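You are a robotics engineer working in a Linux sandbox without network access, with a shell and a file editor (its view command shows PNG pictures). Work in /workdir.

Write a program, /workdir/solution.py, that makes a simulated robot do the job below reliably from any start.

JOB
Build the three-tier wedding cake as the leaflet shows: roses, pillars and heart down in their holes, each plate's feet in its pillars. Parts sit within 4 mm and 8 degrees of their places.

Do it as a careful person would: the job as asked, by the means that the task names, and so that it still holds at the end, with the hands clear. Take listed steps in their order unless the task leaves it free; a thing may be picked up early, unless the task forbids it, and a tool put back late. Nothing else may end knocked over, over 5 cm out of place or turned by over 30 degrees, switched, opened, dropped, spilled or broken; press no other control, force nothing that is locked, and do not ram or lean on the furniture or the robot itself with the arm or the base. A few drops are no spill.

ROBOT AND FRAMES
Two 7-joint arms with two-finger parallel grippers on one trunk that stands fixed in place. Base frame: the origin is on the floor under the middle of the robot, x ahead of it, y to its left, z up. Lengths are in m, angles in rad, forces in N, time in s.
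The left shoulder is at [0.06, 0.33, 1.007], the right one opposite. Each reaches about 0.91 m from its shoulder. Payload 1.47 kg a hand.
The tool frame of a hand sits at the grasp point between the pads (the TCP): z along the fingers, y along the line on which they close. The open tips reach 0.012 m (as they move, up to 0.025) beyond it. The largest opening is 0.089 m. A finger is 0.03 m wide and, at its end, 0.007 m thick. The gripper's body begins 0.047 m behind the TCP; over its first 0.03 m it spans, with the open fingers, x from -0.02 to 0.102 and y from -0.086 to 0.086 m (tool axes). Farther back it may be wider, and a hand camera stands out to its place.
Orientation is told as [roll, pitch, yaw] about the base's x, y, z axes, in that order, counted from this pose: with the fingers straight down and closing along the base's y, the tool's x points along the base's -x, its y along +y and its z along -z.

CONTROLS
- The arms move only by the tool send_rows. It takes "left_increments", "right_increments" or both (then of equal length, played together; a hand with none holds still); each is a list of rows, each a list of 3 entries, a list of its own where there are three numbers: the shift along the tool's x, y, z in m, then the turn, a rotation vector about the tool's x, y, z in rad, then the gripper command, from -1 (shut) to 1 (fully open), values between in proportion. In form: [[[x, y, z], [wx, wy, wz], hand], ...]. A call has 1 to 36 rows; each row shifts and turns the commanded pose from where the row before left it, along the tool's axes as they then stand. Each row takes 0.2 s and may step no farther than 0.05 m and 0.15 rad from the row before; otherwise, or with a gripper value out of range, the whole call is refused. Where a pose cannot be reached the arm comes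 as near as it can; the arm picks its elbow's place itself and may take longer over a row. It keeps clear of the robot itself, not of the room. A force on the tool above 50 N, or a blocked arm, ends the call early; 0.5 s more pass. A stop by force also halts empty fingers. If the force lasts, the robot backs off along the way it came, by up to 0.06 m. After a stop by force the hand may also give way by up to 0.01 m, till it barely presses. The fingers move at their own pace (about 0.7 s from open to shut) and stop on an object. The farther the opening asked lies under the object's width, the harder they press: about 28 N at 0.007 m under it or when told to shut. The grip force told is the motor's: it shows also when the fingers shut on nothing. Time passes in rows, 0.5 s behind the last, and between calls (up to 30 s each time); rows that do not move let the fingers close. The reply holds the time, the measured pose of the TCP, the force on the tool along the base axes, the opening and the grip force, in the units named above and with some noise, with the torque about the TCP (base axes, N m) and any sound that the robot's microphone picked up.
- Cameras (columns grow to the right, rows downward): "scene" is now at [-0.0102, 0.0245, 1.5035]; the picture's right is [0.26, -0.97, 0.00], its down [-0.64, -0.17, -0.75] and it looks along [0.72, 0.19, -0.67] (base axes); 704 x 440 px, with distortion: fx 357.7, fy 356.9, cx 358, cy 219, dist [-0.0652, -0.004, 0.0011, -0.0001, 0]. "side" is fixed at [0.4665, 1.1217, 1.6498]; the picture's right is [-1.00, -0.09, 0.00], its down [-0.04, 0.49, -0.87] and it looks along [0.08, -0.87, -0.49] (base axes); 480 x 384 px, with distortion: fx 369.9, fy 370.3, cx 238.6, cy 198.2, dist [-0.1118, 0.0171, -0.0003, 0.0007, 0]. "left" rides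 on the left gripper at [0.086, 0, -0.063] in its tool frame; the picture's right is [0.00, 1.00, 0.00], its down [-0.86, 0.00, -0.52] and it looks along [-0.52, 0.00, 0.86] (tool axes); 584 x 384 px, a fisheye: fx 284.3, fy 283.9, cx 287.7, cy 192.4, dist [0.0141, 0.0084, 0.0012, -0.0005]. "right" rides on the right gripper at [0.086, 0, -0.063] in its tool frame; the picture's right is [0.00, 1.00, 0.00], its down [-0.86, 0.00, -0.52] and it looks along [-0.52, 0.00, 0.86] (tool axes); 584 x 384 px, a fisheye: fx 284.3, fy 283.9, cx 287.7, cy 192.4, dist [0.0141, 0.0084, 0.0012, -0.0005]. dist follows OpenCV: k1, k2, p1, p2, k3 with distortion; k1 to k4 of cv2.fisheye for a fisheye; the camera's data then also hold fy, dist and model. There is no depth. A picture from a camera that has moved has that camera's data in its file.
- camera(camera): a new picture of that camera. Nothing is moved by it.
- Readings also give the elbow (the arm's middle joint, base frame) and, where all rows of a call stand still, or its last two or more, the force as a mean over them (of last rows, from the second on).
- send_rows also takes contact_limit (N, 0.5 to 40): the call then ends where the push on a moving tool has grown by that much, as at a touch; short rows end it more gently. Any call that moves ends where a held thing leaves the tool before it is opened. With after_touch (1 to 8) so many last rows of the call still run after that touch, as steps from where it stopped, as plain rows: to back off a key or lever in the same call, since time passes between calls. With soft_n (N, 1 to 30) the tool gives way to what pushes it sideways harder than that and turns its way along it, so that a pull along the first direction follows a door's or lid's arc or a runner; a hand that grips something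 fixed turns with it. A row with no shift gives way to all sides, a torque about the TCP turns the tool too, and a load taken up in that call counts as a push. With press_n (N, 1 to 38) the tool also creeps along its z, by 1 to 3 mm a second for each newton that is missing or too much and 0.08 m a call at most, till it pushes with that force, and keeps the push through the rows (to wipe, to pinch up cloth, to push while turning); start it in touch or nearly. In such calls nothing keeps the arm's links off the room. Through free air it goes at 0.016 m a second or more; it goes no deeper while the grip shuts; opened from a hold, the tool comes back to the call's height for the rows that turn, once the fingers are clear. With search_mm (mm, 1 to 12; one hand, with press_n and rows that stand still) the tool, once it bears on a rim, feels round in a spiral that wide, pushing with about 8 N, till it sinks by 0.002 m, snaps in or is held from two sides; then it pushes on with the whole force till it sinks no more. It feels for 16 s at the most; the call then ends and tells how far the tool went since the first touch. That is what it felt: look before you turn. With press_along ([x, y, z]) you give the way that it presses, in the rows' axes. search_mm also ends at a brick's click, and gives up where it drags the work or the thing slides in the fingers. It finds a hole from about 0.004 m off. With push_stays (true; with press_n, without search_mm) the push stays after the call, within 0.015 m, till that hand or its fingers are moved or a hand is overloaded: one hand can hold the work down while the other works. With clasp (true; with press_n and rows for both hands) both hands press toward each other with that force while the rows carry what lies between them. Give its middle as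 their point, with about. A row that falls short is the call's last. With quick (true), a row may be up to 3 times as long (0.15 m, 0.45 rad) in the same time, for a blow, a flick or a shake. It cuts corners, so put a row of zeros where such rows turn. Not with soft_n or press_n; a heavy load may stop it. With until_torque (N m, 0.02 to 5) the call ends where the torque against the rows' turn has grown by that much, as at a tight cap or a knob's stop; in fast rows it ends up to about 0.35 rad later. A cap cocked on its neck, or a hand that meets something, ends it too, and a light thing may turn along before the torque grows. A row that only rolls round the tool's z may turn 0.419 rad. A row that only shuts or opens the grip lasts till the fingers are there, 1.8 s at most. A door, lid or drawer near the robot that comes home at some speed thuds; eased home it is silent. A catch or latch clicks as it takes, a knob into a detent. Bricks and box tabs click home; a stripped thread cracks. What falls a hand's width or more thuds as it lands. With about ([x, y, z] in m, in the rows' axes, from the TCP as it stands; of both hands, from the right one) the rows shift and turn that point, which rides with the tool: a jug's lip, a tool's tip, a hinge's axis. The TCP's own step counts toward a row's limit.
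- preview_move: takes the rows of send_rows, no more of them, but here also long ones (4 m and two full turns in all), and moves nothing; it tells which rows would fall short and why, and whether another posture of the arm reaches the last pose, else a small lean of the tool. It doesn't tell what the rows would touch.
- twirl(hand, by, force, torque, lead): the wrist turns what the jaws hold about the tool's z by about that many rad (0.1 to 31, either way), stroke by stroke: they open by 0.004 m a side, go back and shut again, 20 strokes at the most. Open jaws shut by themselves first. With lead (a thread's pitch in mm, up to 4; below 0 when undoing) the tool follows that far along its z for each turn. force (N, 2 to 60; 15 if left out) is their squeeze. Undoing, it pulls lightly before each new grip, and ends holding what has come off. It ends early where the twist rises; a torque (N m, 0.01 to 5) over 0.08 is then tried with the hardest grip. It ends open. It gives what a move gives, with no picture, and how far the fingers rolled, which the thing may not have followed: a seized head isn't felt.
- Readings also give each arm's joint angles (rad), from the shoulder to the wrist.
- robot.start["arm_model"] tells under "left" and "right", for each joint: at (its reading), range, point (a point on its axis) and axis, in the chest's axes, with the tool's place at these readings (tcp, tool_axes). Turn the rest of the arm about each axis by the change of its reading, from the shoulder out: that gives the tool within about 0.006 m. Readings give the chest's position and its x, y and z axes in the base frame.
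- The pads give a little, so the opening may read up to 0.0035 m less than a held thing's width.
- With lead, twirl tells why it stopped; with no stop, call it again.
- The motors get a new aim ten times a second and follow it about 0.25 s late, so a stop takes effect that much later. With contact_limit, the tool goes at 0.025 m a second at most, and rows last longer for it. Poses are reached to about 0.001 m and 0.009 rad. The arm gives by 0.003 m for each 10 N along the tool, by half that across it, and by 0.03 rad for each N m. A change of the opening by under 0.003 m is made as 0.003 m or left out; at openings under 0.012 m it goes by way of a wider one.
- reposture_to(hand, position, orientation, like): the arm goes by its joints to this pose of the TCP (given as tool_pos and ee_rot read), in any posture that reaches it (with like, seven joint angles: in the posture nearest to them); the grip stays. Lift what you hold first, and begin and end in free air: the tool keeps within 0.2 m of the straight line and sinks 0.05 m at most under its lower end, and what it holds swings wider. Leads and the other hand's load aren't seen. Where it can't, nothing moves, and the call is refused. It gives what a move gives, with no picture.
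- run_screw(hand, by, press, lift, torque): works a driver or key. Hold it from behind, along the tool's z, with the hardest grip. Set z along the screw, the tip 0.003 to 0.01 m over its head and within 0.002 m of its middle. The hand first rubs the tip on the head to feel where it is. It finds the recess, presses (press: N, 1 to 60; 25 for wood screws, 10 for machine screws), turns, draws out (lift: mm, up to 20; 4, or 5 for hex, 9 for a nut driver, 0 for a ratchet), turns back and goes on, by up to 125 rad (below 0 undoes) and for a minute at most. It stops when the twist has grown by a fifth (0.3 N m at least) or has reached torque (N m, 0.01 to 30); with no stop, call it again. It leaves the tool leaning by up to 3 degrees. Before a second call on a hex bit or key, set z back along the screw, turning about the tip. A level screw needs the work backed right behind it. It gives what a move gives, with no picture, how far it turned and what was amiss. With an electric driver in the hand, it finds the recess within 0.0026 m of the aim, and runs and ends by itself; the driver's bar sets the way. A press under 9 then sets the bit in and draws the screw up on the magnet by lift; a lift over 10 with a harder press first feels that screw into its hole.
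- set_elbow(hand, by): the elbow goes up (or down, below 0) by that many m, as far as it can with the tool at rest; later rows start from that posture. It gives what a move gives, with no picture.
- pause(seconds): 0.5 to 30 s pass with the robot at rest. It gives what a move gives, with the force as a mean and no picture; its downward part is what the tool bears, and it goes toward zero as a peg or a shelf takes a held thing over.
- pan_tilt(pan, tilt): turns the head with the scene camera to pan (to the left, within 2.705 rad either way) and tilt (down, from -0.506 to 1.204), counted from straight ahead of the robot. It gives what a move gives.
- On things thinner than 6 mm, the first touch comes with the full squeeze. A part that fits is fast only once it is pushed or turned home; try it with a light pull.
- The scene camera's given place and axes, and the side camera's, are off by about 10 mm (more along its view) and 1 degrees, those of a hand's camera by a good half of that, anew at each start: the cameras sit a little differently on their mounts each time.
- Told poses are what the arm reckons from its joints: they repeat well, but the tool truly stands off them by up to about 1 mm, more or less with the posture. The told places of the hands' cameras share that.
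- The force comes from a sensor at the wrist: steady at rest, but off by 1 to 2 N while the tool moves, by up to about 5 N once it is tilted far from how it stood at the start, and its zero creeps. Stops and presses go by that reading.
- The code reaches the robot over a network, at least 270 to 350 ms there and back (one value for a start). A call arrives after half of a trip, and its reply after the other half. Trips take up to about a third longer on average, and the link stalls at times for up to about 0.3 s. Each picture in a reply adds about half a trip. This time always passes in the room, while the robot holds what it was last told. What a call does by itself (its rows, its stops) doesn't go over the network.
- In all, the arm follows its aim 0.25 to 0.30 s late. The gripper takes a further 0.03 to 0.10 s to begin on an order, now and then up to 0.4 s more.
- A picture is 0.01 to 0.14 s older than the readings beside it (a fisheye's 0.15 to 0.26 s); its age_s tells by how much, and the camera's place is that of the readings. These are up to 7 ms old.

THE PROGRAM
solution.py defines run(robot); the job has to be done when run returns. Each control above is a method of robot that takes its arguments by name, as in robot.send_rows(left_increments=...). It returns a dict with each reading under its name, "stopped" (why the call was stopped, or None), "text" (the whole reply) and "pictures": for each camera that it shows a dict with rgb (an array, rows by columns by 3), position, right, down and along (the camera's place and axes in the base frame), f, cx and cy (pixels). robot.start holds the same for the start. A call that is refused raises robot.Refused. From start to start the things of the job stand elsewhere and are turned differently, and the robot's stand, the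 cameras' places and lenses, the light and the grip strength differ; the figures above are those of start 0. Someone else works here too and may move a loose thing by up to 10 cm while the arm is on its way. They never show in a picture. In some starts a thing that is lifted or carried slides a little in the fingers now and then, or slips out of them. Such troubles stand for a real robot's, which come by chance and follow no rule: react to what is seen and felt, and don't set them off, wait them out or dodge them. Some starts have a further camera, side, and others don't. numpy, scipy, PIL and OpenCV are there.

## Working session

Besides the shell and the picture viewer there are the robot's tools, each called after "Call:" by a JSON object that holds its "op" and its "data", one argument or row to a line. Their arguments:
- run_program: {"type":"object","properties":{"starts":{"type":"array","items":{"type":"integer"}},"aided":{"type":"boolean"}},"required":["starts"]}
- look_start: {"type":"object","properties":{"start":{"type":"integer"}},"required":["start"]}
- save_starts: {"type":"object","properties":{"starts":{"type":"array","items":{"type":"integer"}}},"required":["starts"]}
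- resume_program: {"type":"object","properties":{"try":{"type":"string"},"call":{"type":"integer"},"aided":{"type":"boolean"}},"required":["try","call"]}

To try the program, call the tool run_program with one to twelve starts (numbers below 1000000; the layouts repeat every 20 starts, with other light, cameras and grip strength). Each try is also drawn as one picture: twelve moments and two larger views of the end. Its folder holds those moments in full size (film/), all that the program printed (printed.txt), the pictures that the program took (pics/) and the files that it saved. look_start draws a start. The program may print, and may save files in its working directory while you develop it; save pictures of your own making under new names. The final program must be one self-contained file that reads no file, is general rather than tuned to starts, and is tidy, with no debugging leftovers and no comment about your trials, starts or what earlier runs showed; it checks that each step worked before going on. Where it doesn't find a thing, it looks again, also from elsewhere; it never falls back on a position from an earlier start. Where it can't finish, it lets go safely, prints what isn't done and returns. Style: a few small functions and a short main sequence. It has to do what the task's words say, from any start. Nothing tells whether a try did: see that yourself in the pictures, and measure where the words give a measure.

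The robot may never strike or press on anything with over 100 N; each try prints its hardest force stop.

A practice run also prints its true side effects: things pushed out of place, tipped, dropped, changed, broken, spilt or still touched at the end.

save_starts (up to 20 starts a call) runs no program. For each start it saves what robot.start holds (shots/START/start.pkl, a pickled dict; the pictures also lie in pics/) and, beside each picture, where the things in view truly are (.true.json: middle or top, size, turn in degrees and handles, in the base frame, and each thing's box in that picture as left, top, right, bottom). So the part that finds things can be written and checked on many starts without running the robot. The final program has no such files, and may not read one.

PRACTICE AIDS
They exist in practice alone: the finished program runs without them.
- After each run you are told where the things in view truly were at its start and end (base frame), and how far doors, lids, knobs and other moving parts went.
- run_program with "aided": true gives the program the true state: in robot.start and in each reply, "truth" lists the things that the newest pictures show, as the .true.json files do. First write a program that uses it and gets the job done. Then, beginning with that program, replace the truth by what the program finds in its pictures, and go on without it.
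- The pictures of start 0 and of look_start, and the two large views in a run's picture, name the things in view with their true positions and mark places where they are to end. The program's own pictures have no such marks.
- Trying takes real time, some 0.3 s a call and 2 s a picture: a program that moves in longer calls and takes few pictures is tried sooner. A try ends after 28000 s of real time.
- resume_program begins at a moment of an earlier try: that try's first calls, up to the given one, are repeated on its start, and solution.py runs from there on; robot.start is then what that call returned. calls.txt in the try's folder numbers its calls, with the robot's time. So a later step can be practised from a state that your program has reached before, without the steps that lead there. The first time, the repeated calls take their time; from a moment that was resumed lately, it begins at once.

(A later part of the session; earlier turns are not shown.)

View /workdir/dev/m.png

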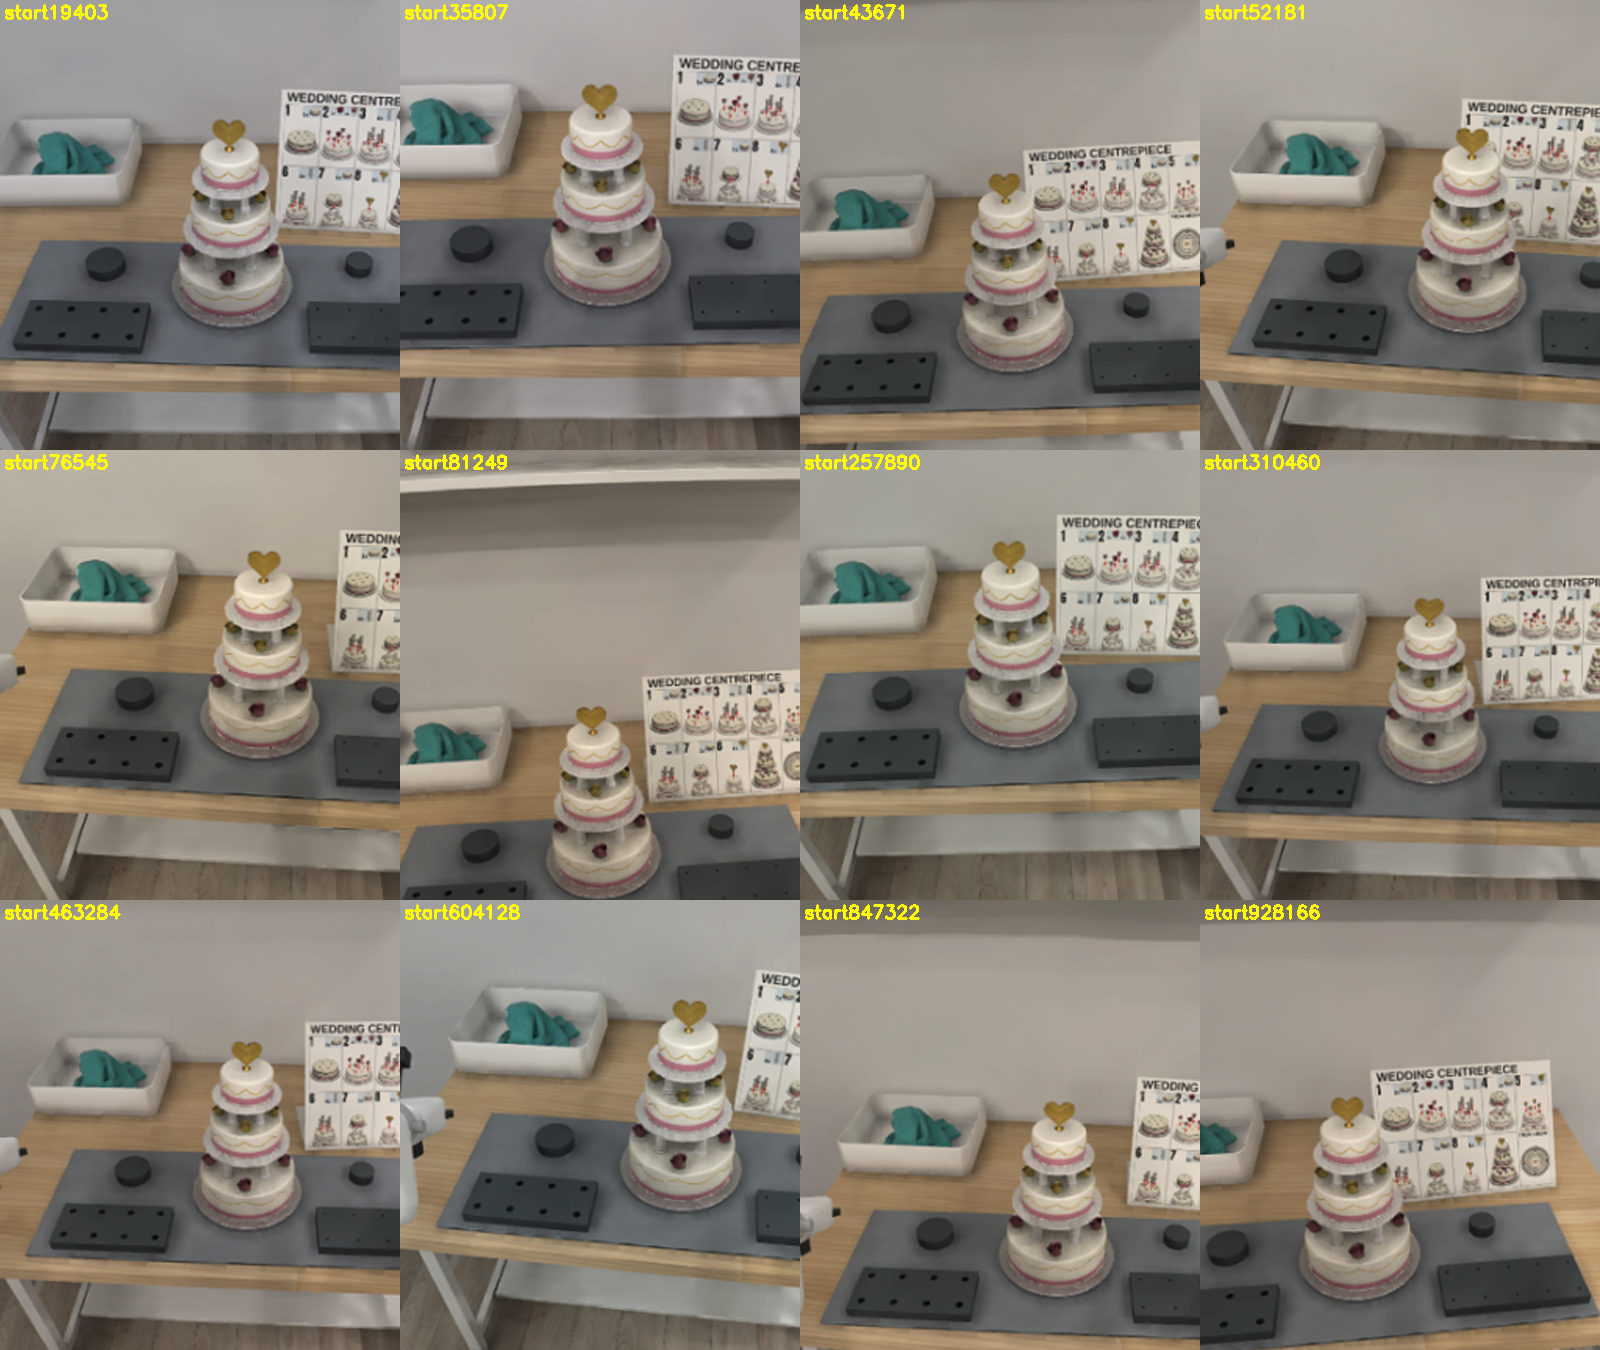

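```bash
cd /workdir && md5sum solution.py dev/final_f.py && ls runs | grep '^104' && ls runs/104_start463284 && cat runs/104_start463284/printed.txt && wc -l runs/104_start*/calls.txt
```

```text
e8fc17a714abec9ec374113f0c7c9348  solution.py
e8fc17a714abec9ec374113f0c7c9348  dev/final_f.py
104_start19403
104_start257890
104_start310460
104_start35807
104_start43671
104_start463284
104_start52181
104_start604128
104_start76545
104_start81249
104_start847322
104_start928166
calls.txt
film
film.png
pics
printed.txt
solution.py
The cake is built.
   436 runs/104_start19403/calls.txt
   441 runs/104_start257890/calls.txt
   443 runs/104_start310460/calls.txt
   482 runs/104_start35807/calls.txt
   435 runs/104_start43671/calls.txt
   440 runs/104_start463284/calls.txt
   480 runs/104_start52181/calls.txt
   446 runs/104_start604128/calls.txt
   445 runs/104_start76545/calls.txt
   445 runs/104_start81249/calls.txt
   443 runs/104_start847322/calls.txt
   433 runs/104_start928166/calls.txt
  5369 total
```

```bash
cd /workdir && cat dev/endcheck.py && cat dev/audit.py && python dev/endcheck.py 104
```

```text
import sys; sys.path.insert(0,'/workdir/dev')
from recal import *
from multiprocessing import Pool
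S.log=lambda *a:0
def last(run,h):
    f=sorted(glob.glob(f'/workdir/runs/{run}/pics/*_{h.name}.png'))[-1].split('/')[-1][:-4]
    v=load_pic(run,f); v.hand=h; v.tool=tool(v.picture); return v
def job(run):
    sc=Scene(); L,_=recal(run,'left',sc); R,_=recal(run,'right',sc); b=sc.tiers[BOTTOM]
    goal=Tier(TOP,b.at+(LONG.height+MIDDLE.height+SHORT.height+TOP.height)*UP,b.yaw)
    t=measure_tier(last(run,L),goal); p,y=centre_peg(last(run,R),HEART,goal.at)
    return '%-16s top off %s mm, turn %.1f | heart off %s mm, turn %.1f'%(run,((t.at-goal.at)[:2]*1e3).round(1),np.degrees(t.yaw-b.yaw),((p-goal.at)[:2]*1e3).round(1),np.degrees(y-b.yaw))
if __name__=='__main__':
    print('\n'.join(Pool(2).map(job,[d.split('/')[-1] for d in sorted(glob.glob('/workdir/runs/%s_*'%sys.argv[1]))])))
import sys,re,glob,collections,numpy as np
D=collections.defaultdict(list)
def nums(s): return [float(x) for x in re.findall(r'-?\d+\.?\d*(?:e-?\d+)?',s)]
files=[f for r in sys.argv[1:] for f in sorted(glob.glob('/workdir/runs/%s_*/log.txt'%r))]
for f in files:
    tag=f.split('/')[-2].replace('start',''); ctx='survey'; nb=0
    for l in open(f):
        if l.startswith('=== '): ctx=' '.join(l.split('[')[0].split()[2:]); nb=0
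        A=lambda k,v:D[k].append((v,tag))
        m=re.search(r' q \[([^]]*)\]',l)
        if m:
            q=nums(m.group(1)); A('elbow '+ctx,q[3])
            e=nums(re.search(r'err \[([^]]*)\]',l).group(1))
            if 'stopped' not in l: A('err '+ctx,np.linalg.norm(e))
        if l.startswith('blob'):
            k=re.match(r'blob ([a-z ]+) ',l).group(1); v=nums(l); A('share '+k,v[0])
            if len(v)>2: A('off '+k+(' put' if nb else ' pick'),np.hypot(v[1],v[2]))
            nb+=1
        if l.startswith('socket '):
            v=nums(l); A('socket value '+ctx,v[0]); A('off '+ctx+(' put' if nb else ' pick'),np.hypot(v[1],v[2])); nb+=1
        if l.startswith('sockets'): v=nums(l); A('sockets value '+ctx,v[0]); A('sockets shift '+ctx,np.hypot(v[1],v[2]))
        if l.startswith('fingertips'): A('fingertips',nums(l)[0])
        if l.startswith('search'): A('search '+re.match(r'search ([a-z ]+) ',l).group(1),nums(l)[0])
        if l.startswith('plan'): v=nums(l); A('room pick '+ctx,v[3]); A('room put '+ctx,v[4]); A('turn '+ctx,abs(v[1]-v[2]))
        if l.startswith('refresh'): v=nums(l); A('refresh n '+ctx,v[0]); A('refresh shift '+ctx,np.hypot(v[1],v[2]))
        if l.startswith('try'): v=nums(l); A('probe offset '+ctx,np.hypot(v[0],v[1]))
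        if l.startswith('tier down'): A('tier down '+ctx,nums(l)[0])
        if l.startswith('tier error'): A('tier error '+ctx,np.linalg.norm(nums(l)))
        if l.startswith('garland'): A('garland',nums(l)[0]*1e3)
        if l.startswith('route falls'): A('route short '+ctx,nums(l)[0]*1e3)
        if l.startswith('REFUSED'): A('refused '+ctx,1)
        if ' mount ' in l: A('mount n',nums(l.split(' n ')[1])[0]); A('mount rms',nums(l.split('rms')[1])[0])
print(len(files),'logs')
for k in sorted(D):
    v=sorted(D[k]); a=np.array([x for x,_ in v])
    low=k.split()[0] in('elbow','socket','sockets','fingertips','search','room','garland') and 'shift' not in k or k.startswith(('refresh n','mount n'))
    both=k.startswith('share')
    s='%-28s n=%-5d med %6.2f '%(k,len(a),np.median(a))
    if low or both: s+=' min '+' '.join('%.2f'%x for x in a[:3])+' (%s)'%v[0][1]
    if not low: s+=' max '+' '.join('%.2f'%x for x in a[-3:])+' (%s)'%v[-1][1]
    print(s)
104_start19403   top off [-1.1 -1.4] mm, turn -0.1 | heart off [-0.3 -1.6] mm, turn -0.4
104_start257890  top off [-0.7 -1.7] mm, turn 0.3 | heart off [ 0.8 -3.1] mm, turn 0.1
104_start310460  top off [-0.1 -0.6] mm, turn 0.3 | heart off [ 0.4 -0.8] mm, turn -0.5
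104_start35807   top off [-1.   1.2] mm, turn 0.2 | heart off [ 0.8 -0.4] mm, turn 0.1
104_start43671   top off [ 0.4 -0.4] mm, turn 0.3 | heart off [ 1.1 -2.2] mm, turn 0.1
104_start463284  top off [-1.6 -4. ] mm, turn 0.4 | heart off [-0.7 -5. ] mm, turn 0.2
104_start52181   top off [ 0.2 -1.5] mm, turn -0.4 | heart off [-0.2 -2.5] mm, turn -0.4
104_start604128  top off [-0.4 -0.5] mm, turn -0.3 | heart off [ 0.6 -1.2] mm, turn -0.6
104_start76545   top off [-1.1 -1.6] mm, turn 0.1 | heart off [ 0.  -2.2] mm, turn 0.3
104_start81249   top off [-0.3  0.1] mm, turn -0.3 | heart off [ 0.6 -0.4] mm, turn -0.5
104_start847322  top off [-0.2  0.3] mm, turn 0.3 | heart off [ 1.4 -1.2] mm, turn 0.7
104_start928166  top off [-0.6 -0.8] mm, turn 0.0 | heart off [ 1. -3.] mm, turn 0.4
```

```bash
cd /workdir && cat src/d_work.py src/e_tier.py
```

```text
# ---------------------------------------------------------------- survey

def overview(hand, attempt):
    """Three pictures of the hand's half of the table, from other places at each attempt."""
    views, shift = [], (0.0, 0.0, 0.0) if attempt == 0 else 0.035 * level(2.4 * attempt) + 0.02 * UP
    for x, y, heading in ((0.60, 0.42, 0), (0.58, 0.29, 0), (0.57, 0.15, -10)):
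        place = np.array([x, y * hand.side, USUAL_WORK_HEIGHT + 0.15]) + shift
        hand.travel((place, aim(radians(heading) * hand.side, radians(57))))
        views.append(hand.look())
    return views


def first_found(findings, name):
    found = next(filter(None, findings), None)
    if found is None:
        raise Trouble(f"the {name} was not found")
    return found


def circle_tier(hand, tier):
    """Pictures of the bottom tier from several sides; the last shows the fingertips against its icing."""
    heading = hand.heading_to(tier.at)
    poses = [facing(tier.at, aim(heading, radians(tilt), radians(roll) * hand.side), distance, up, aside * hand.side)
             for tilt, roll, distance, up, aside in ((55, 0, 0.27, 8, 28), (60, 35, 0.23, 8, 0), (60, -35, 0.23, 8, 0),
                                                     (75, 0, 0.26, 0, 0), (55, 0, 0.27, 8, -28))]
    poses.append(facing(tier.at - 0.035 * tier.axes[:, 0], aim(tier.yaw, radians(60)), 0.19, up=-8))
    hand.travel(poses[0])
    views = [hand.look()]
    for pose in poses[1:]:
        hand.move(pose)
        views.append(hand.look())
    hand.move(hand.raised(0.04))
    return views


def locate_freely(view, near):
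    """The bottom tier's whole pose from one view alone, or None where too few of its holes show."""
    rough = search_tier(view, BOTTOM, grid(near.at, 0.14, 0.001), near.yaw)
    sightings = sight_holes(view, rough) if rough else []
    return fit_tier(rough, sightings, np.repeat([0.05, 0.1], 3)) if len(sightings) >= 6 else None


def track_bottom(bottom, seen, noise):
    """Takes over where the bottom tier is seen, if it has been moved by more than the noise."""
    if norm((seen.at - bottom.at)[:2]) > noise and abs(seen.at[2] - bottom.at[2]) < 0.01:
        bottom.settle(Tier(BOTTOM, np.r_[seen.at[:2], bottom.at[2]], seen.yaw))


def calibrate(hand, views):
    """Learns the camera's mounting and the arm's offset from the bottom tier's holes and the fingertips."""
    scene, points = hand.scene, table_grid(USUAL_WORK_HEIGHT, 0.001)
    tier = first_found((search_tier(view, BOTTOM, points) for view in views[::-1]), BOTTOM.name)
    views = views + circle_tier(hand, tier)
    hand.white += np.median(views[-1].colours(grid(tier.at + 0.03 * tier.axes[:, 0], 0.03, 0.002)), axis=(0, 1))
    for _ in range(2):  # the fingertips are measured better once the mounting is roughly known
        findings = [(view, seen) for view in views if (seen := locate_freely(view, tier))]
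        if len(findings) < 4:
            raise Trouble(f"the {hand.name} camera could not be calibrated")
        hand.mount, tier = fit_mount(findings, views[-1])
    bottom = scene.tiers.setdefault(BOTTOM, tier)
    log(hand.name, "bottom", tier.at, np.degrees(tier.yaw), "offset", (bottom.at - tier.at) * 1e3)  # DEV
    track_bottom(bottom, tier, 0.01)
    hand.offset, hand.calibrated = bottom.at - tier.at, True
    hand.goal, scene.mat = (hand.goal[0] + hand.offset, hand.goal[1]), bottom.at[2] - BOTTOM.height


def find_tiers(views, scene):
    """Finds the tiers that no hand has moved yet."""
    bottom, riser_top = scene.tiers[BOTTOM], scene.mat + RISER_HEIGHT
    empty = min(6, len(bottom.holes()[0]) - len(bottom.pegs))
    if empty > 2:
        points = table_grid(bottom.at[2], 0.001)
        findings = (search_tier(view, BOTTOM, points, bottom.yaw, empty) for view in views[::-1])
        track_bottom(bottom, next(filter(None, findings), bottom), 0.005)
    if scene.is_untouched(MIDDLE):
        points = table_grid(riser_top + MIDDLE.height, 0.001)
        findings = (search_tier(view, MIDDLE, points, bottom.yaw) for view in views)
        scene.tiers[MIDDLE] = first_found(findings, MIDDLE.name)
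        scene.tiers[MIDDLE].at[2] = riser_top + MIDDLE.height
    if scene.is_untouched(TOP):
        others = [bottom, scene.tiers[MIDDLE]]
        scene.tiers[TOP] = first_found([search_top_tier(views, riser_top + TOP.height, others)], TOP.name)
    scene.stands += [(*tier.at[:2], tier.kind.riser, riser_top) for tier in scene.tiers.values() if not tier.placed]
    log("tiers", *[t.at for t in scene.tiers.values()])  # DEV


def find_pegs(views, scene):
    """Finds the pegs that still stand in their holders."""
    seat, scene.pegs = scene.mat + HOLDER_HEIGHT, []
    for kind in PEG_KINDS:
        taken = [(t.at, t.kind.cake) for t in scene.tiers.values()] + [(p.at, p.kind.radius) for p in scene.pegs]
        scene.pegs += search_pegs(views, kind, seat, scene.left_over(kind), taken)
    scene.stands += [(*peg.at[:2], 0.038, seat) for peg in scene.pegs]


def survey(hands, scene, attempt):
    """Looks over the table with both hands and finds all that is not yet built in."""
    views = []
    for hand in hands:
        hand.set_gap(0.0)
        if attempt == 0:
            hand.unfold()
    for hand in hands:
        views += overview(hand, attempt)
        if not hand.calibrated:
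            calibrate(hand, views[-3:])
        hand.rest()
    find_tiers(views, scene)
    find_pegs(views, scene)


# ---------------------------------------------------------------- pegs

PEG_AHEAD = 0.011  # a peg is held this far ahead of the TCP, at the fingers' lowest corner


def peg_pose(kind, seat, axes):
    return seat + kind.grip * UP - PEG_AHEAD * level(bearing(axes[:, 2])), axes


def peg_gap(kind):
    return 2 * kind.radius + 0.011


def nearer_first(hands, place):
    return sorted(hands, key=lambda hand: norm(place - hand.arm.shoulder))


def grip_options(hand, peg, seat, tilt, headings):
    """Cost and heading of each way to hold a peg at a seat that leaves room for the open fingers."""
    for heading in headings:
        room = hand.gaps(peg_pose(peg.kind, seat, aim(heading, tilt)), peg_gap(peg.kind), peg).min()
        if room > 0.001:
            yield 100 * max(0.0, 0.008 - room) + (heading - hand.heading_to(seat)) ** 2, heading


def roll_cost(kind, turn):
    """A pillar is eight-sided. It may roll between the pads unless they meet two of its flats."""
    return min(2.0, 40 * nearest_turn(turn - np.pi / 8, np.pi / 4) ** 2) if kind in PILLARS else 0.0


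def plan_grip(hands, pegs, hole, yaw):
    """Chooses a peg, the hand, and the tool's axes for taking it and for putting it in, unturned if there is room."""
    first, kind = pegs[0], pegs[0].kind
    picks, puts = ([first.yaw], [yaw]) if kind is HEART else [yaw + radians(np.arange(-60, 61, 3))] * 2
    for hand, tilt in product(nearer_first(hands, first.at), radians((57, 52, 62, 47))):
        takes = [(cost + roll_cost(kind, pick - yaw), peg, pick) for peg in (pegs if kind in PILLARS else [first])
                 for cost, pick in grip_options(hand, peg, peg.at, tilt, picks)]
        plans = [(a + b + 10 * abs(put - pick), peg, pick, put)
                 for (a, peg, pick), (b, put) in product(takes, grip_options(hand, first, hole, tilt, puts))]
        for _, peg, pick, put in sorted(plans, key=lambda plan: plan[0])[:12]:
            poses = peg_pose(kind, peg.at, aim(pick, tilt)), peg_pose(kind, hole, aim(put, tilt))
            if all(hand.arm.posture(*pose) is not None for pose in poses):
                log("plan", hand.name, np.degrees([tilt, pick, put]), [round(float(hand.gaps(p, peg_gap(peg.kind), peg).min()) * 1e3, 1) for p in poses], peg.at)  # DEV
                return peg, hand, aim(pick, tilt), aim(put, tilt)
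    raise Trouble(f"no hand can bring the {kind.name} to its hole")


def above(hand, kind, seat, axes):
    """The pose with the fingers clear of a peg and the camera straight over it, or short of it at the end of reach."""
    camera = axes @ (CAMERA_AT + [-0.86 * hand.mount[1] - 0.52 * hand.mount[2], hand.mount[0], 0])
    place = seat + (kind.height + 0.038) * UP - camera * [1, 1, 0]
    if hand.arm.posture(place, axes) is None:
        place[:2] = peg_pose(kind, seat, axes)[0][:2]
    return place, axes


def hover_over(hand, kind, seat, axes):
    hand.travel(above(hand, kind, seat, axes))
    hand.set_gap(peg_gap(kind))


def look_for_peg(hand, kind, near, axes):
    """The place and yaw of a peg seen from above, at a second look from higher up if need be."""
    place, _ = above(hand, kind, near, axes)
    for rise in (0.0, 0.025):
        if norm(place + rise * UP - hand.goal[0]) > 0.002:
            hand.move((np.r_[hand.goal[0][:2], place[2] + rise], axes), (place + rise * UP, axes), step=0.012)
        found = centre_peg(hand.look(), kind, near)
        if found:
            return found
    raise Trouble(f"the {kind.name} does not stand where it should")


def holds(hand, kind):
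    return abs(hand.gap - 2 * kind.radius) < 0.006


def take_peg(hand, peg, axes):
    """Looks at the peg from above, grips it and draws it out. Returns its seat in the tool frame."""
    kind = peg.kind
    hover_over(hand, kind, peg.at, axes)
    peg.at, peg.yaw = look_for_peg(hand, kind, peg.at, axes)
    axes = axes if kind is not HEART else turned((peg.yaw - bearing(axes[:, 2])) * UP) @ axes
    place, _ = peg_pose(kind, peg.at, axes)
    hand.move((np.r_[place[:2], hand.goal[0][2] - 0.005], axes), (place, axes), step=0.012)
    hand.set_gap(0.0)
    if not holds(hand, kind):
        raise Trouble(f"the {kind.name} was not gripped")
    hand.look()  # DEV
    seat = hand.axes.T @ (peg.at - hand.place) * [1, 0, 1]
    hand.load = peg
    hand.load_points = seat + box_points((-0.008, 0.008), (-0.008, 0.008), (-kind.pin, 0.0)) @ axes
    hand.move(hand.raised(kind.pin + 0.012), step=0.01)
    return seat


def sight_hole(hand, tier, number, seat, axes):
    """Brings the held peg before a hole of the tier and returns where that hole is seen."""
    seated = tier.holes()[0][number] - axes @ seat
    start = seated - 0.075 * level(bearing(axes[:, 2]))
    rise = next(rise for rise in np.arange(hand.load.kind.pin + 0.012, 0.5, 0.005) if all(
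        hand.gaps((place + rise * UP, axes), hand.gap).min() > 0.01 for place in np.linspace(start, seated, 6)))
    hand.travel((start + rise * UP, axes))
    view = hand.look()
    findings = ([s for s in sight_holes(view, tier, within) if s[1] not in tier.pegs] for within in (0.006, 0.014))
    sightings = first_found(findings, f"hole in the {tier.kind.name}")
    seen = fit_tier(tier, sightings, np.array([0.005, 0.005, 0.0005, 1e-4, 1e-4, 0.01]))
    log("refresh", len(sightings), (seen.at - tier.at) * 1e3, np.degrees(seen.yaw), misfit(seen, sightings).round(1))  # DEV
    return seen.holes()[0][number]


def probe_offsets():
    """Places to try around a hole, nearest first."""
    rings = ((0.0, 1), (0.003, 6), (0.0057, 12), (0.0084, 18))
    return [radius * level(2 * np.pi * (i / count - 0.25)) for radius, count in rings for i in range(count)]


def push_peg(hand, kind, seated):
    """Lowers the held peg, yielding to the hole's chamfer. Returns how far it stays short of its seat."""
    (place, axes), free, short = seated, hand.force, kind.pin
    for limit in (2.5, 4.0, 5.0, 5.0, 5.0):
        hand.follow(between(hand.goal, (place - 0.001 * UP, axes), 0.0015, 1), contact_limit=limit)
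        gain, short = short - (hand.place[2] - place[2]), hand.place[2] - place[2]
        log("probe", kind.name, (place - seated[0]) * 1e3, "short", short * 1e3, hand.force - free)  # DEV
        if short < 0.005 or gain < (0.002 if limit < 3 else 0.0005):
            break
        push = (hand.force - free) * [1, 1, 0]
        give = 0.0006 * push / max(1.0, norm(push) / 1.5)
        place = place + give
        hand.follow([(hand.goal[0] + give, axes)])
    return short


def insert_peg(hand, kind, seated):
    """Brings the held peg down into its hole, feeling around where it meets the rim, and lets go."""
    place, axes = seated
    for offset in probe_offsets():
        over = place + offset + (kind.pin + 0.005) * UP
        height = max(over[2], hand.goal[0][2] - 0.001)
        hand.move((np.r_[hand.goal[0][:2], height], axes), (np.r_[over[:2], height], axes), (over, axes), step=0.02)
        log("try", offset * 1e3)  # DEV
        short = push_peg(hand, kind, (place + offset, axes))
        if not holds(hand, kind):
            raise Trouble(f"the {kind.name} slipped out of the fingers")
        if short < kind.pin / 2:
            hand.release(peg_gap(kind))
            return
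    raise Trouble(f"the {kind.name} did not go into its hole")


def confirm_peg(hand, kind, hole, axes):
    """Looks whether a peg that was let go stands in its hole."""
    hand.scene.unconfirmed = hand, kind, hole, axes
    if norm(look_for_peg(hand, kind, hole, axes)[0] - hole) > 0.006:
        raise Trouble(f"the {kind.name} does not stand in its hole")
    hand.scene.unconfirmed = None


def place_peg(hands, pegs, tier, number):
    """Moves one of these pegs into the tier's hole of this number, or else back into its holder."""
    kind = pegs[0].kind
    log("=== peg", kind.name, pegs[0].at, "->", tier.holes()[0][number])  # DEV
    peg, hand, pick, put = plan_grip(hands, pegs, tier.holes()[0][number], tier.yaw)
    hands[hand is hands[0]].rest()
    seat = take_peg(hand, peg, pick)
    try:
        hole = sight_hole(hand, tier, number, seat, put)
        insert_peg(hand, kind, (hole - put @ seat, put))
    except Trouble:
        if holds(hand, kind):
            hand.travel((peg.at - pick @ seat + (kind.pin + 0.012) * UP, pick))
            insert_peg(hand, kind, (peg.at - pick @ seat, pick))
        raise
    hand.scene.pegs.remove(peg)
    tier.pegs[number] = kind
    confirm_peg(hand, kind, hole, put)


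def fill_holes(hands, tier, kinds):
    """Puts pegs into the holes given as {number: kind}, the holes farthest from the hand first."""
    def spares(kind):
        pegs = [peg for peg in hands[0].scene.pegs if peg.kind is kind]
        return first_found([sorted(pegs, key=lambda peg: norm(peg.at - tier.at))], kind.name)

    def distance(number):
        return norm(tier.holes()[0][number] - nearer_first(hands, spares(kinds[number])[0].at)[0].arm.shoulder)

    for number in sorted(kinds.keys() - tier.pegs.keys(), key=distance, reverse=True):
        place_peg(hands, spares(kinds[number]), tier, number)
    checkpoint(hands, kinds[max(kinds)].name)  # DEV


# ---------------------------------------------------------------- tiers

SLOWLY = dict(step=0.004, turn=0.04)
LIFT = 0.05  # how far a tier is lifted before it is carried
ARRIVAL = 0.045  # how far over its seat a tier is brought
HOVER = 0.012  # how far over its seat a tier is lined up
CREEP = 0.008  # how far a plate gives way as it is pinched
APPROACH = 0.027  # how far beside a rim the fingers come down

# Heading, steepness and bite of the ways to take a leaning tier's rim.
< truncated lines 314-401 >
..., leaning):
    """The hand's pose at a leaning tier that matches this one at the tier on its riser."""
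    tilt = leaning.axes @ turned(-leaning.yaw * UP)
    return leaning.at + tilt @ (pose[0] - tier.at), tilt @ pose[1]


def measure_lean(hand, tier):
    """Looks at a tier that was let go. Returns its pose if it leans on its riser, or None if it stands on it."""
    best, poses = tier, [slid_off(tier, level(radians(angle)), radians(lean))
                         for angle, lean in product(range(0, 360, 3), np.arange(11, 26, 0.5))]
    for _ in range(2):  # the second look is aimed at what the first has found
        watch(hand, best.at)
        view = hand.look()
        best = max([tier] + poses, key=lambda pose: outline_score(view, pose))
        log("lean", outline_score(view, best), outline_score(view, tier), best.at, np.degrees([np.arccos(best.axes[2, 2]), bearing(best.axes[:, 2])]))  # DEV
        if best is tier:
            return None
    spins = [spun(best, radians(angle)) for angle in (0, 15, -15, 30, -30, 45)]
    best = max(spins, key=lambda pose: len(sight_holes(view, pose, 0.012)))
    return refine_tier(view, best, 0.02, (0.005, 0.005, 0.002, 0.03, 0.03, 0.2))


def leaning_rim(hand, tier, leaning, grips=LIFTING_GRIPS):
    """Where to take a leaning tier and the hand's pose for that, or None if there is no room for the fingers."""
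    options = []
    for heading, steep, bite in grips:
        rim = Rim(hand, tier, heading, steep, bite)
        place, axes = rim.around()
        entry = taken_along((place - 0.002 * rim.inward, axes), tier, leaning)
        room = hand.gaps(entry, rim.gap, tier).min()
        if room > 0.0005 and hand.arm.posture(entry[0] + APPROACH * entry[1][:, 0], entry[1]) is not None:
            merit = min(room, 0.003) + bite / 2 - 0.01 * (abs(heading - Rim.HEADING) + steep)
            options.append((merit, (rim, entry)))
    log("leaning", leaning.at, np.degrees([np.arccos(leaning.axes[2, 2]), bearing(leaning.axes[:, 2]), leaning.yaw]), [(np.degrees([o[0].heading, o[0].steep]).round().tolist(), o[0].bite, round(float(hand.gaps(o[1], o[0].gap, tier).min()) * 1e3, 1)) for _, o in sorted(options, key=lambda o: -o[0])[:3]])  # DEV
    return max(options, key=lambda option: option[0], default=(0, None))[1]


def reach_rim(hand, rim, entry, side):
    """Brings the fingers over and under the rim, from this side."""
    place, axes = entry
    outside = place + APPROACH * side
    hand.set_gap(rim.gap)
    hand.travel((outside + 0.1 * UP, axes))
    hand.move((outside, axes), step=0.015)
    hand.move(entry, step=0.003)
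    hand.look()  # DEV


def tip_tier(hand, rim):
    """Tips the pinched tier up on its riser's far edge."""
    hand.move(rim.pose(np.arcsin(0.026 / rim.span)), **SLOWLY)
    if hand.gap < 0.002:
        raise Trouble(f"the {rim.kind.name}'s rim was not gripped")


def lean_tier(hand, rim):
    """Slides the tipped tier over its riser's edge till it leans on the mat."""
    rim.lean, rim.steep, rim.gap = np.arcsin(0.024 / rim.kind.plate), radians(3), 0.012
    slide = rim.span - 2 * rim.kind.plate + RISER_HEIGHT / np.sin(rim.lean)
    rim.slide = slide / 2
    hand.move(rim.pose(rim.lean - radians(1.5)), **SLOWLY)
    rim.slide = slide


def let_rest(hand, rim):
    """Lets go of the leaning tier, with the strain taken off its plate first."""
    hand.move(rim.pose(rim.lean, 0.002), **SLOWLY)
    hand.release(rim.gap)


def lifts_firmly(hand, rim):
    """Lifts the leaning tier level in stages, but no further once its weight spreads the fingers."""
    pinched = min(hand.gap, PLATE_THICKNESS + 0.0002)
    for pose in (rim.pose(rim.lean / 2, 0.02), rim.pose(rise=0.7 * LIFT), rim.pose(rise=LIFT)):
        hand.move(pose, **SLOWLY)
        if hand.gap > pinched + 0.00015:
            log("NOTE bite", rim.push, pinched, hand.gap)  # DEV
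            return False
    return True


def deepen_bite(hand, rim):
    """Takes the leaning tier's rim again over its whole width, till a trial lift leaves it firm."""
    for push in 0.095 * rim.kind.plate + np.array([0.0, 0.003, 0.006]):
        let_rest(hand, rim)
        hand.look()  # DEV
        poses, grips = [], [(rim.push, rim.swing, rim.bite), (push, radians(12), rim.BITE)]
        for rim.push, rim.swing, rim.bite in np.linspace(*grips, 4):
            poses.append(rim.around())
        hand.move(*poses, step=0.002, turn=0.025)
        hand.look()  # DEV
        hand.opening = 0.0
        hand.move(rim.pose(rim.lean))
        if not -0.00035 < hand.gap - PLATE_THICKNESS < 0.0007:
            raise Trouble(f"the {rim.kind.name}'s rim does not lie flat between the fingers")
        if lifts_firmly(hand, rim):
            return


def check_hold(hand, kind):
    """A plate that sags spreads the fingers, and one that is lost lets them shut."""
    if not 0.002 < hand.gap < 0.0052:
        hand.look()  # DEV
        raise Trouble(f"the {kind.name} is not held firmly")


def lift_tier(hand, tier, rim):
    """Pinches the rim and lifts the tier level. Returns where it is likely to be then."""
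    kind, tier.handled = tier.kind, True
    hand.set_gap(0.0)
    tip_tier(hand, rim)
    if kind is MIDDLE or rim.bite < rim.BITE:  # the first pinch is too small for the weight
        lean_tier(hand, rim)
        deepen_bite(hand, rim)
    hand.move(rim.pose(rise=LIFT), **SLOWLY)
    check_hold(hand, kind)
    plate = tier.at + (rim.slide + rim.push + CREEP) * rim.inward + (LIFT - kind.height) * UP
    outline = box_points((-kind.plate, kind.plate), (-kind.plate, kind.plate), (-FOOT_LENGTH, 0.0))
    outline = plate + outline[norm(outline[:, :2], axis=1) < kind.plate + 0.005]
    hand.load, hand.load_points = tier, (outline - hand.place) @ hand.axes
    return Tier(kind, plate + kind.height * UP, tier.yaw + hand.side * radians(6))


def leave_rim(hand, opening):
    hand.release(opening)
    hand.move((hand.goal[0] + APPROACH * hand.goal[1][:, 0], hand.goal[1]), step=0.006)
    hand.move(hand.raised(0.1), step=0.015)


def put_back(hand, rim):
    """Rests the tier on its riser again, if the fingers still have it, and draws them out."""
    hand.set_gap(0.0)
    if hand.gap > 0.002:
        if hand.load:
            hand.carry(hand.raised(ARRIVAL - HOVER))
            hand.carry(rim.pose(rise=LIFT))
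        if rim.lean:
            let_rest(hand, rim)
        else:
            rim.slide = -CREEP
            tip_tier(hand, rim)
            hand.release(rim.gap)
        hand.move(rim.around(), **SLOWLY)
    leave_rim(hand, rim.gap)


def propped(hand, tier, rim, heading, middle=None):
    """The hand's pose that holds a tier's rim up, clear of the riser. By default it is right over the riser's edge."""
    downhill = level(-hand.side * (heading + radians(25)))
    middle = (tier.kind.riser + 0.007) * downhill if middle is None else middle
    held = tilted(tier, middle, downhill, np.arcsin(0.034 / tier.kind.plate))
    return taken_along(Rim(hand, tier, heading, rim.steep, rim.bite).pose(), tier, held)


def feel_for_rim(hand, rim):
    """Shuts the fingers, and again a little deeper as long as they find nothing."""
    for _ in range(4):
        hand.set_gap(0.0)
        if hand.gap > 0.002:
            return
        log("NOTE deeper")  # DEV
        hand.set_gap(rim.gap)
        hand.move((hand.goal[0] + 0.006 * rim.inward, hand.goal[1]), step=0.003)
    raise Trouble(f"the {rim.kind.name}'s rim was not gripped")


def drag_tier(hand, tier, leaning, twist):
    """Drags a fallen tier by its rim till it leans high on its riser, turned by about this twist, and lets go."""
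    grip = leaning_rim(hand, tier, leaning, DRAGGING_GRIPS)
    rim, entry = first_found([grip], f"room for the fingers at the {tier.kind.name}")
    first = -hand.side * rim.heading
    last = np.clip(nearest_turn(first - hand.side * twist, np.pi / 2, radians(25)), radians(15), radians(45))
    middle = leaning.at - tier.kind.height * leaning.axes[:, 2] - tier.at
    log("drag", np.degrees([first, last, twist]))  # DEV
    reach_rim(hand, rim, entry, -rim.inward)
    try:
        feel_for_rim(hand, rim)
        hand.look()  # DEV
        hand.move(propped(hand, tier, rim, first, middle), **SLOWLY)
        hand.look()  # DEV
        if hand.gap > 0.002:
            hand.move(*[propped(hand, tier, rim, heading) for heading in np.linspace(first, last, 5)], **SLOWLY)
            hand.look()  # DEV
    finally:
        leave_rim(hand, 0.04)


def leans_well(hand, leaning):
    """Whether a tier's raised rim is high enough, and on the side where the hand can lift it."""
    normal = leaning.axes[:, 2]
    return np.arccos(normal[2]) > radians(14.3) and radians(35) < -hand.side * bearing(normal) < radians(95)


def choose_rim(hand, tier, yaw):
    """Looks at a waiting tier. Returns where to take it, and the hand's pose for that.

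    One that leans badly, or is turned too far from this yaw, is dragged into a better place first.
    """
    for _ in range(6):
        leaning = tier.handled and measure_lean(hand, tier)
        if not leaning:
            tier.settle(measure_tier(hand.look(), tier))
            rim = Rim(hand, tier)
            return rim, rim.around()
        twist = nearest_turn(yaw - leaning.yaw, np.pi / 2)
        if abs(twist) < radians(15) and leans_well(hand, leaning) and (grip := leaning_rim(hand, tier, leaning)):
            tier.axes = turned((yaw - twist) * UP)
            return grip
        drag_tier(hand, tier, leaning, twist)
    raise Trouble(f"the {tier.kind.name} could not be propped up")


def bringing(hand, tier, goal, rise):
    """The hand's pose that brings the tier it holds to so far over a goal."""
    turn = goal.axes @ tier.axes.T
    return goal.at + rise * UP - turn @ (tier.at - hand.goal[0]), turn @ hand.goal[1]


def hover_tier(hand, helper, goal, over_hand):
    """Steers the held tier to just over a goal by the other hand's camera.

    A single hole doesn't tell its height; that is taken to be `over_hand` above the hand's.
    """
    for _ in range(2):
        expected = Tier(goal.kind, np.r_[goal.at[:2], hand.place[2] + over_hand], goal.yaw)
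        seen = measure_tier(helper.look(), expected, loose=True)
        log("  held", (hand.axes.T @ (seen.at - hand.place) * 1e3).round(1))  # DEV
        hand.move(bringing(hand, seen, goal, HOVER), step=0.004, turn=0.02)


def seat_tier(hand, helper, lifted, goal):
    """Lowers the held tier's feet into the sockets and lets go. Returns the tier as it is seen then."""
    arrival = bringing(hand, lifted, goal, ARRIVAL)
    for pose in (hand.raised(arrival[0][2] - hand.goal[0][2]), arrival):
        hand.carry(pose)
        check_hold(hand, goal.kind)
    hand.look()  # DEV
    over_hand = goal.kind.height - PLATE_THICKNESS / 2
    for offset in probe_offsets()[:1] + probe_offsets()[:13]:
        hover_tier(hand, helper, shifted(goal, np.r_[offset, 0, 0, 0]), over_hand)
        hovering = hand.goal
        hand.follow(between(hovering, hand.raised(-HOVER - 0.003), 0.001, 1), contact_limit=4)
        short = hand.place[2] - hovering[0][2] + HOVER
        log("tier down", short * 1e3)  # DEV
        if short < FOOT_LENGTH / 2:
            hand.set_gap(0.014)
            seen = measure_tier(helper.look(), goal, loose=True)
            log("tier error", (seen.at - goal.at) * 1e3)  # DEV
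            if norm(seen.at - goal.at) < 0.0035 and norm(turn_of(seen.axes @ goal.axes.T)[:2]) < radians(1.5):
                return seen
            hand.set_gap(0.0)
        elif short > FOOT_LENGTH - 0.001:  # the feet stand on the pillars' rims, which tells their height
            over_hand -= min(short - FOOT_LENGTH - 0.0005, 0.003)
        hand.move(hovering, **SLOWLY)
    raise Trouble(f"the {goal.kind.name}'s feet did not go into the pillars")


def place_tier(hands, tier, below, pillar):
    """Stands a tier on the pillars of the one below, or else back on its riser."""
    if tier.placed:
        return
    log("=== tier", tier.kind.name)  # DEV
    hand, helper = nearer_first(hands, tier.at)
    watch(hand, tier.at)
    watch(helper, below.at + (pillar.height + tier.kind.height - 0.005) * UP)
    goal = Tier(tier.kind, measure_sockets(helper.look(), below, pillar) + tier.kind.height * UP, below.yaw)
    rim, entry = choose_rim(hand, tier, below.yaw)
    reach_rim(hand, rim, entry, entry[1][:, 0])
    try:
        seen = seat_tier(hand, helper, lift_tier(hand, tier, rim), goal)
    except Trouble:
        put_back(hand, rim)
        raise
    tier.settle(seen)
    tier.at[2], tier.placed = goal.at[2], True
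    hand.release(0.014)
    outward = level(bearing(hand.place - tier.at))
    hand.move((hand.goal[0] + 0.05 * outward, hand.goal[1]), step=0.008)
    if norm(measure_tier(helper.look(), tier, loose=True).at - tier.at) > 0.004:
        raise Trouble(f"the {tier.kind.name} shifted as the hand left it")
    checkpoint(hands, tier.kind.name)  # DEV


# ---------------------------------------------------------------- the job

ATTEMPTS = 6


def build(hands, scene):
    """The leaflet's steps in their order. Steps that are done already are passed over."""
    bottom, middle, top = (scene.tiers[kind] for kind in (BOTTOM, MIDDLE, TOP))
    if scene.unconfirmed:
        hover_over(*scene.unconfirmed)
        confirm_peg(*scene.unconfirmed)
    fill_holes(hands, bottom, {0: RED, 1: PINK, 2: PINK, 3: PINK, 4: PINK})
    fill_holes(hands, bottom, dict.fromkeys(range(5, 9), LONG))
    place_tier(hands, middle, bottom, LONG)
    fill_holes(hands, middle, dict.fromkeys(range(4), YELLOW))
    fill_holes(hands, middle, dict.fromkeys(range(4, 8), SHORT))
    place_tier(hands, top, middle, SHORT)
    fill_holes(hands, top, {0: HEART})


def withdraw(robot, hands):
    """Opens the fingers a little and takes both hands away."""
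    for hand in hands:
        with suppress(Trouble, robot.Refused):
            hand.release(max(hand.opening, hand.gap + 0.01))
            hand.rest(back_out=0.04)


def report(scene):
    undone = [f"{scene.left_over(kind)} x {kind.name}" for kind in PEG_KINDS if scene.left_over(kind)]
    undone += [kind.name for kind in (MIDDLE, TOP) if not scene.is_placed(kind)]
    undone += [f"the {scene.unconfirmed[1].name} that was let go last"] if scene.unconfirmed else []
    print("Not in place: " + ", ".join(undone) if undone else "The cake is built.")


def run(robot):
    if RESUME: return run_resumed(robot)  # DEV
    scene = Scene()
    hands = [Hand(robot, name, scene) for name in ("left", "right")]
    for attempt in range(ATTEMPTS):
        try:
            survey(hands, scene, attempt)
            build(hands, scene)
            break
        except (Trouble, robot.Refused) as trouble:
            print("Trouble:", trouble)
            log("TROUBLE", trouble)  # DEV
            for hand in hands: hand.look()  # DEV
            robot.camera(camera="scene")  # DEV
        finally:
            withdraw(robot, hands)
    report(scene)
```

```bash
cd /workdir && head -5 runs/104_start463284/calls.txt | cut -c1-250; tail -130 runs/104_start463284/calls.txt | cut -c1-110 | head -70; ls runs/104_start463284/pics | wc -l
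```

```text
1 1.6 s send_rows
2 6.7 s send_rows
3 8.4 s send_rows
4 13.3 s send_rows
5 15.4 s reposture_to
311 575.7 s camera
312 578.0 s send_rows
313 582.5 s send_rows
314 583.8 s send_rows
315 585.7 s send_rows
316 586.1 s camera
317 588.4 s send_rows
318 591.4 s reposture_to
319 592.7 s send_rows
320 594.3 s send_rows
321 597.1 s reposture_to
322 598.6 s send_rows
323 599.9 s send_rows
324 600.3 s camera
325 602.6 s send_rows
326 603.9 s send_rows
327 605.6 s send_rows
328 610.4 s send_rows
329 614.4 s reposture_to
330 616.1 s send_rows
331 616.5 s camera
332 619.0 s send_rows
333 623.7 s send_rows
334 624.9 s send_rows
335 627.0 s send_rows
336 627.4 s camera
337 629.7 s send_rows
338 632.1 s reposture_to
339 633.6 s send_rows
340 634.0 s camera
341 636.3 s send_rows
342 638.1 s send_rows
343 639.8 s send_rows
344 641.1 s send_rows
345 643.5 s reposture_to
346 644.6 s send_rows
347 644.9 s camera
348 647.4 s send_rows
349 652.1 s send_rows
350 653.4 s send_rows
351 655.9 s send_rows
352 656.2 s camera
353 658.2 s send_rows
354 661.0 s reposture_to
355 663.1 s send_rows
356 663.5 s camera
357 665.8 s send_rows
358 667.1 s send_rows
359 669.6 s send_rows
360 670.8 s send_rows
361 674.1 s reposture_to
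362 675.2 s send_rows
363 675.6 s camera
364 678.9 s send_rows
365 683.5 s send_rows
366 685.2 s send_rows
367 687.3 s send_rows
368 687.7 s camera
369 689.5 s send_rows
370 691.8 s reposture_to
371 693.3 s send_rows
372 693.6 s camera
373 695.9 s send_rows
374 697.4 s send_rows
375 699.0 s send_rows
376 701.1 s reposture_to
377 702.2 s send_rows
378 702.6 s camera
379 705.1 s send_rows
380 709.8 s send_rows
176
```

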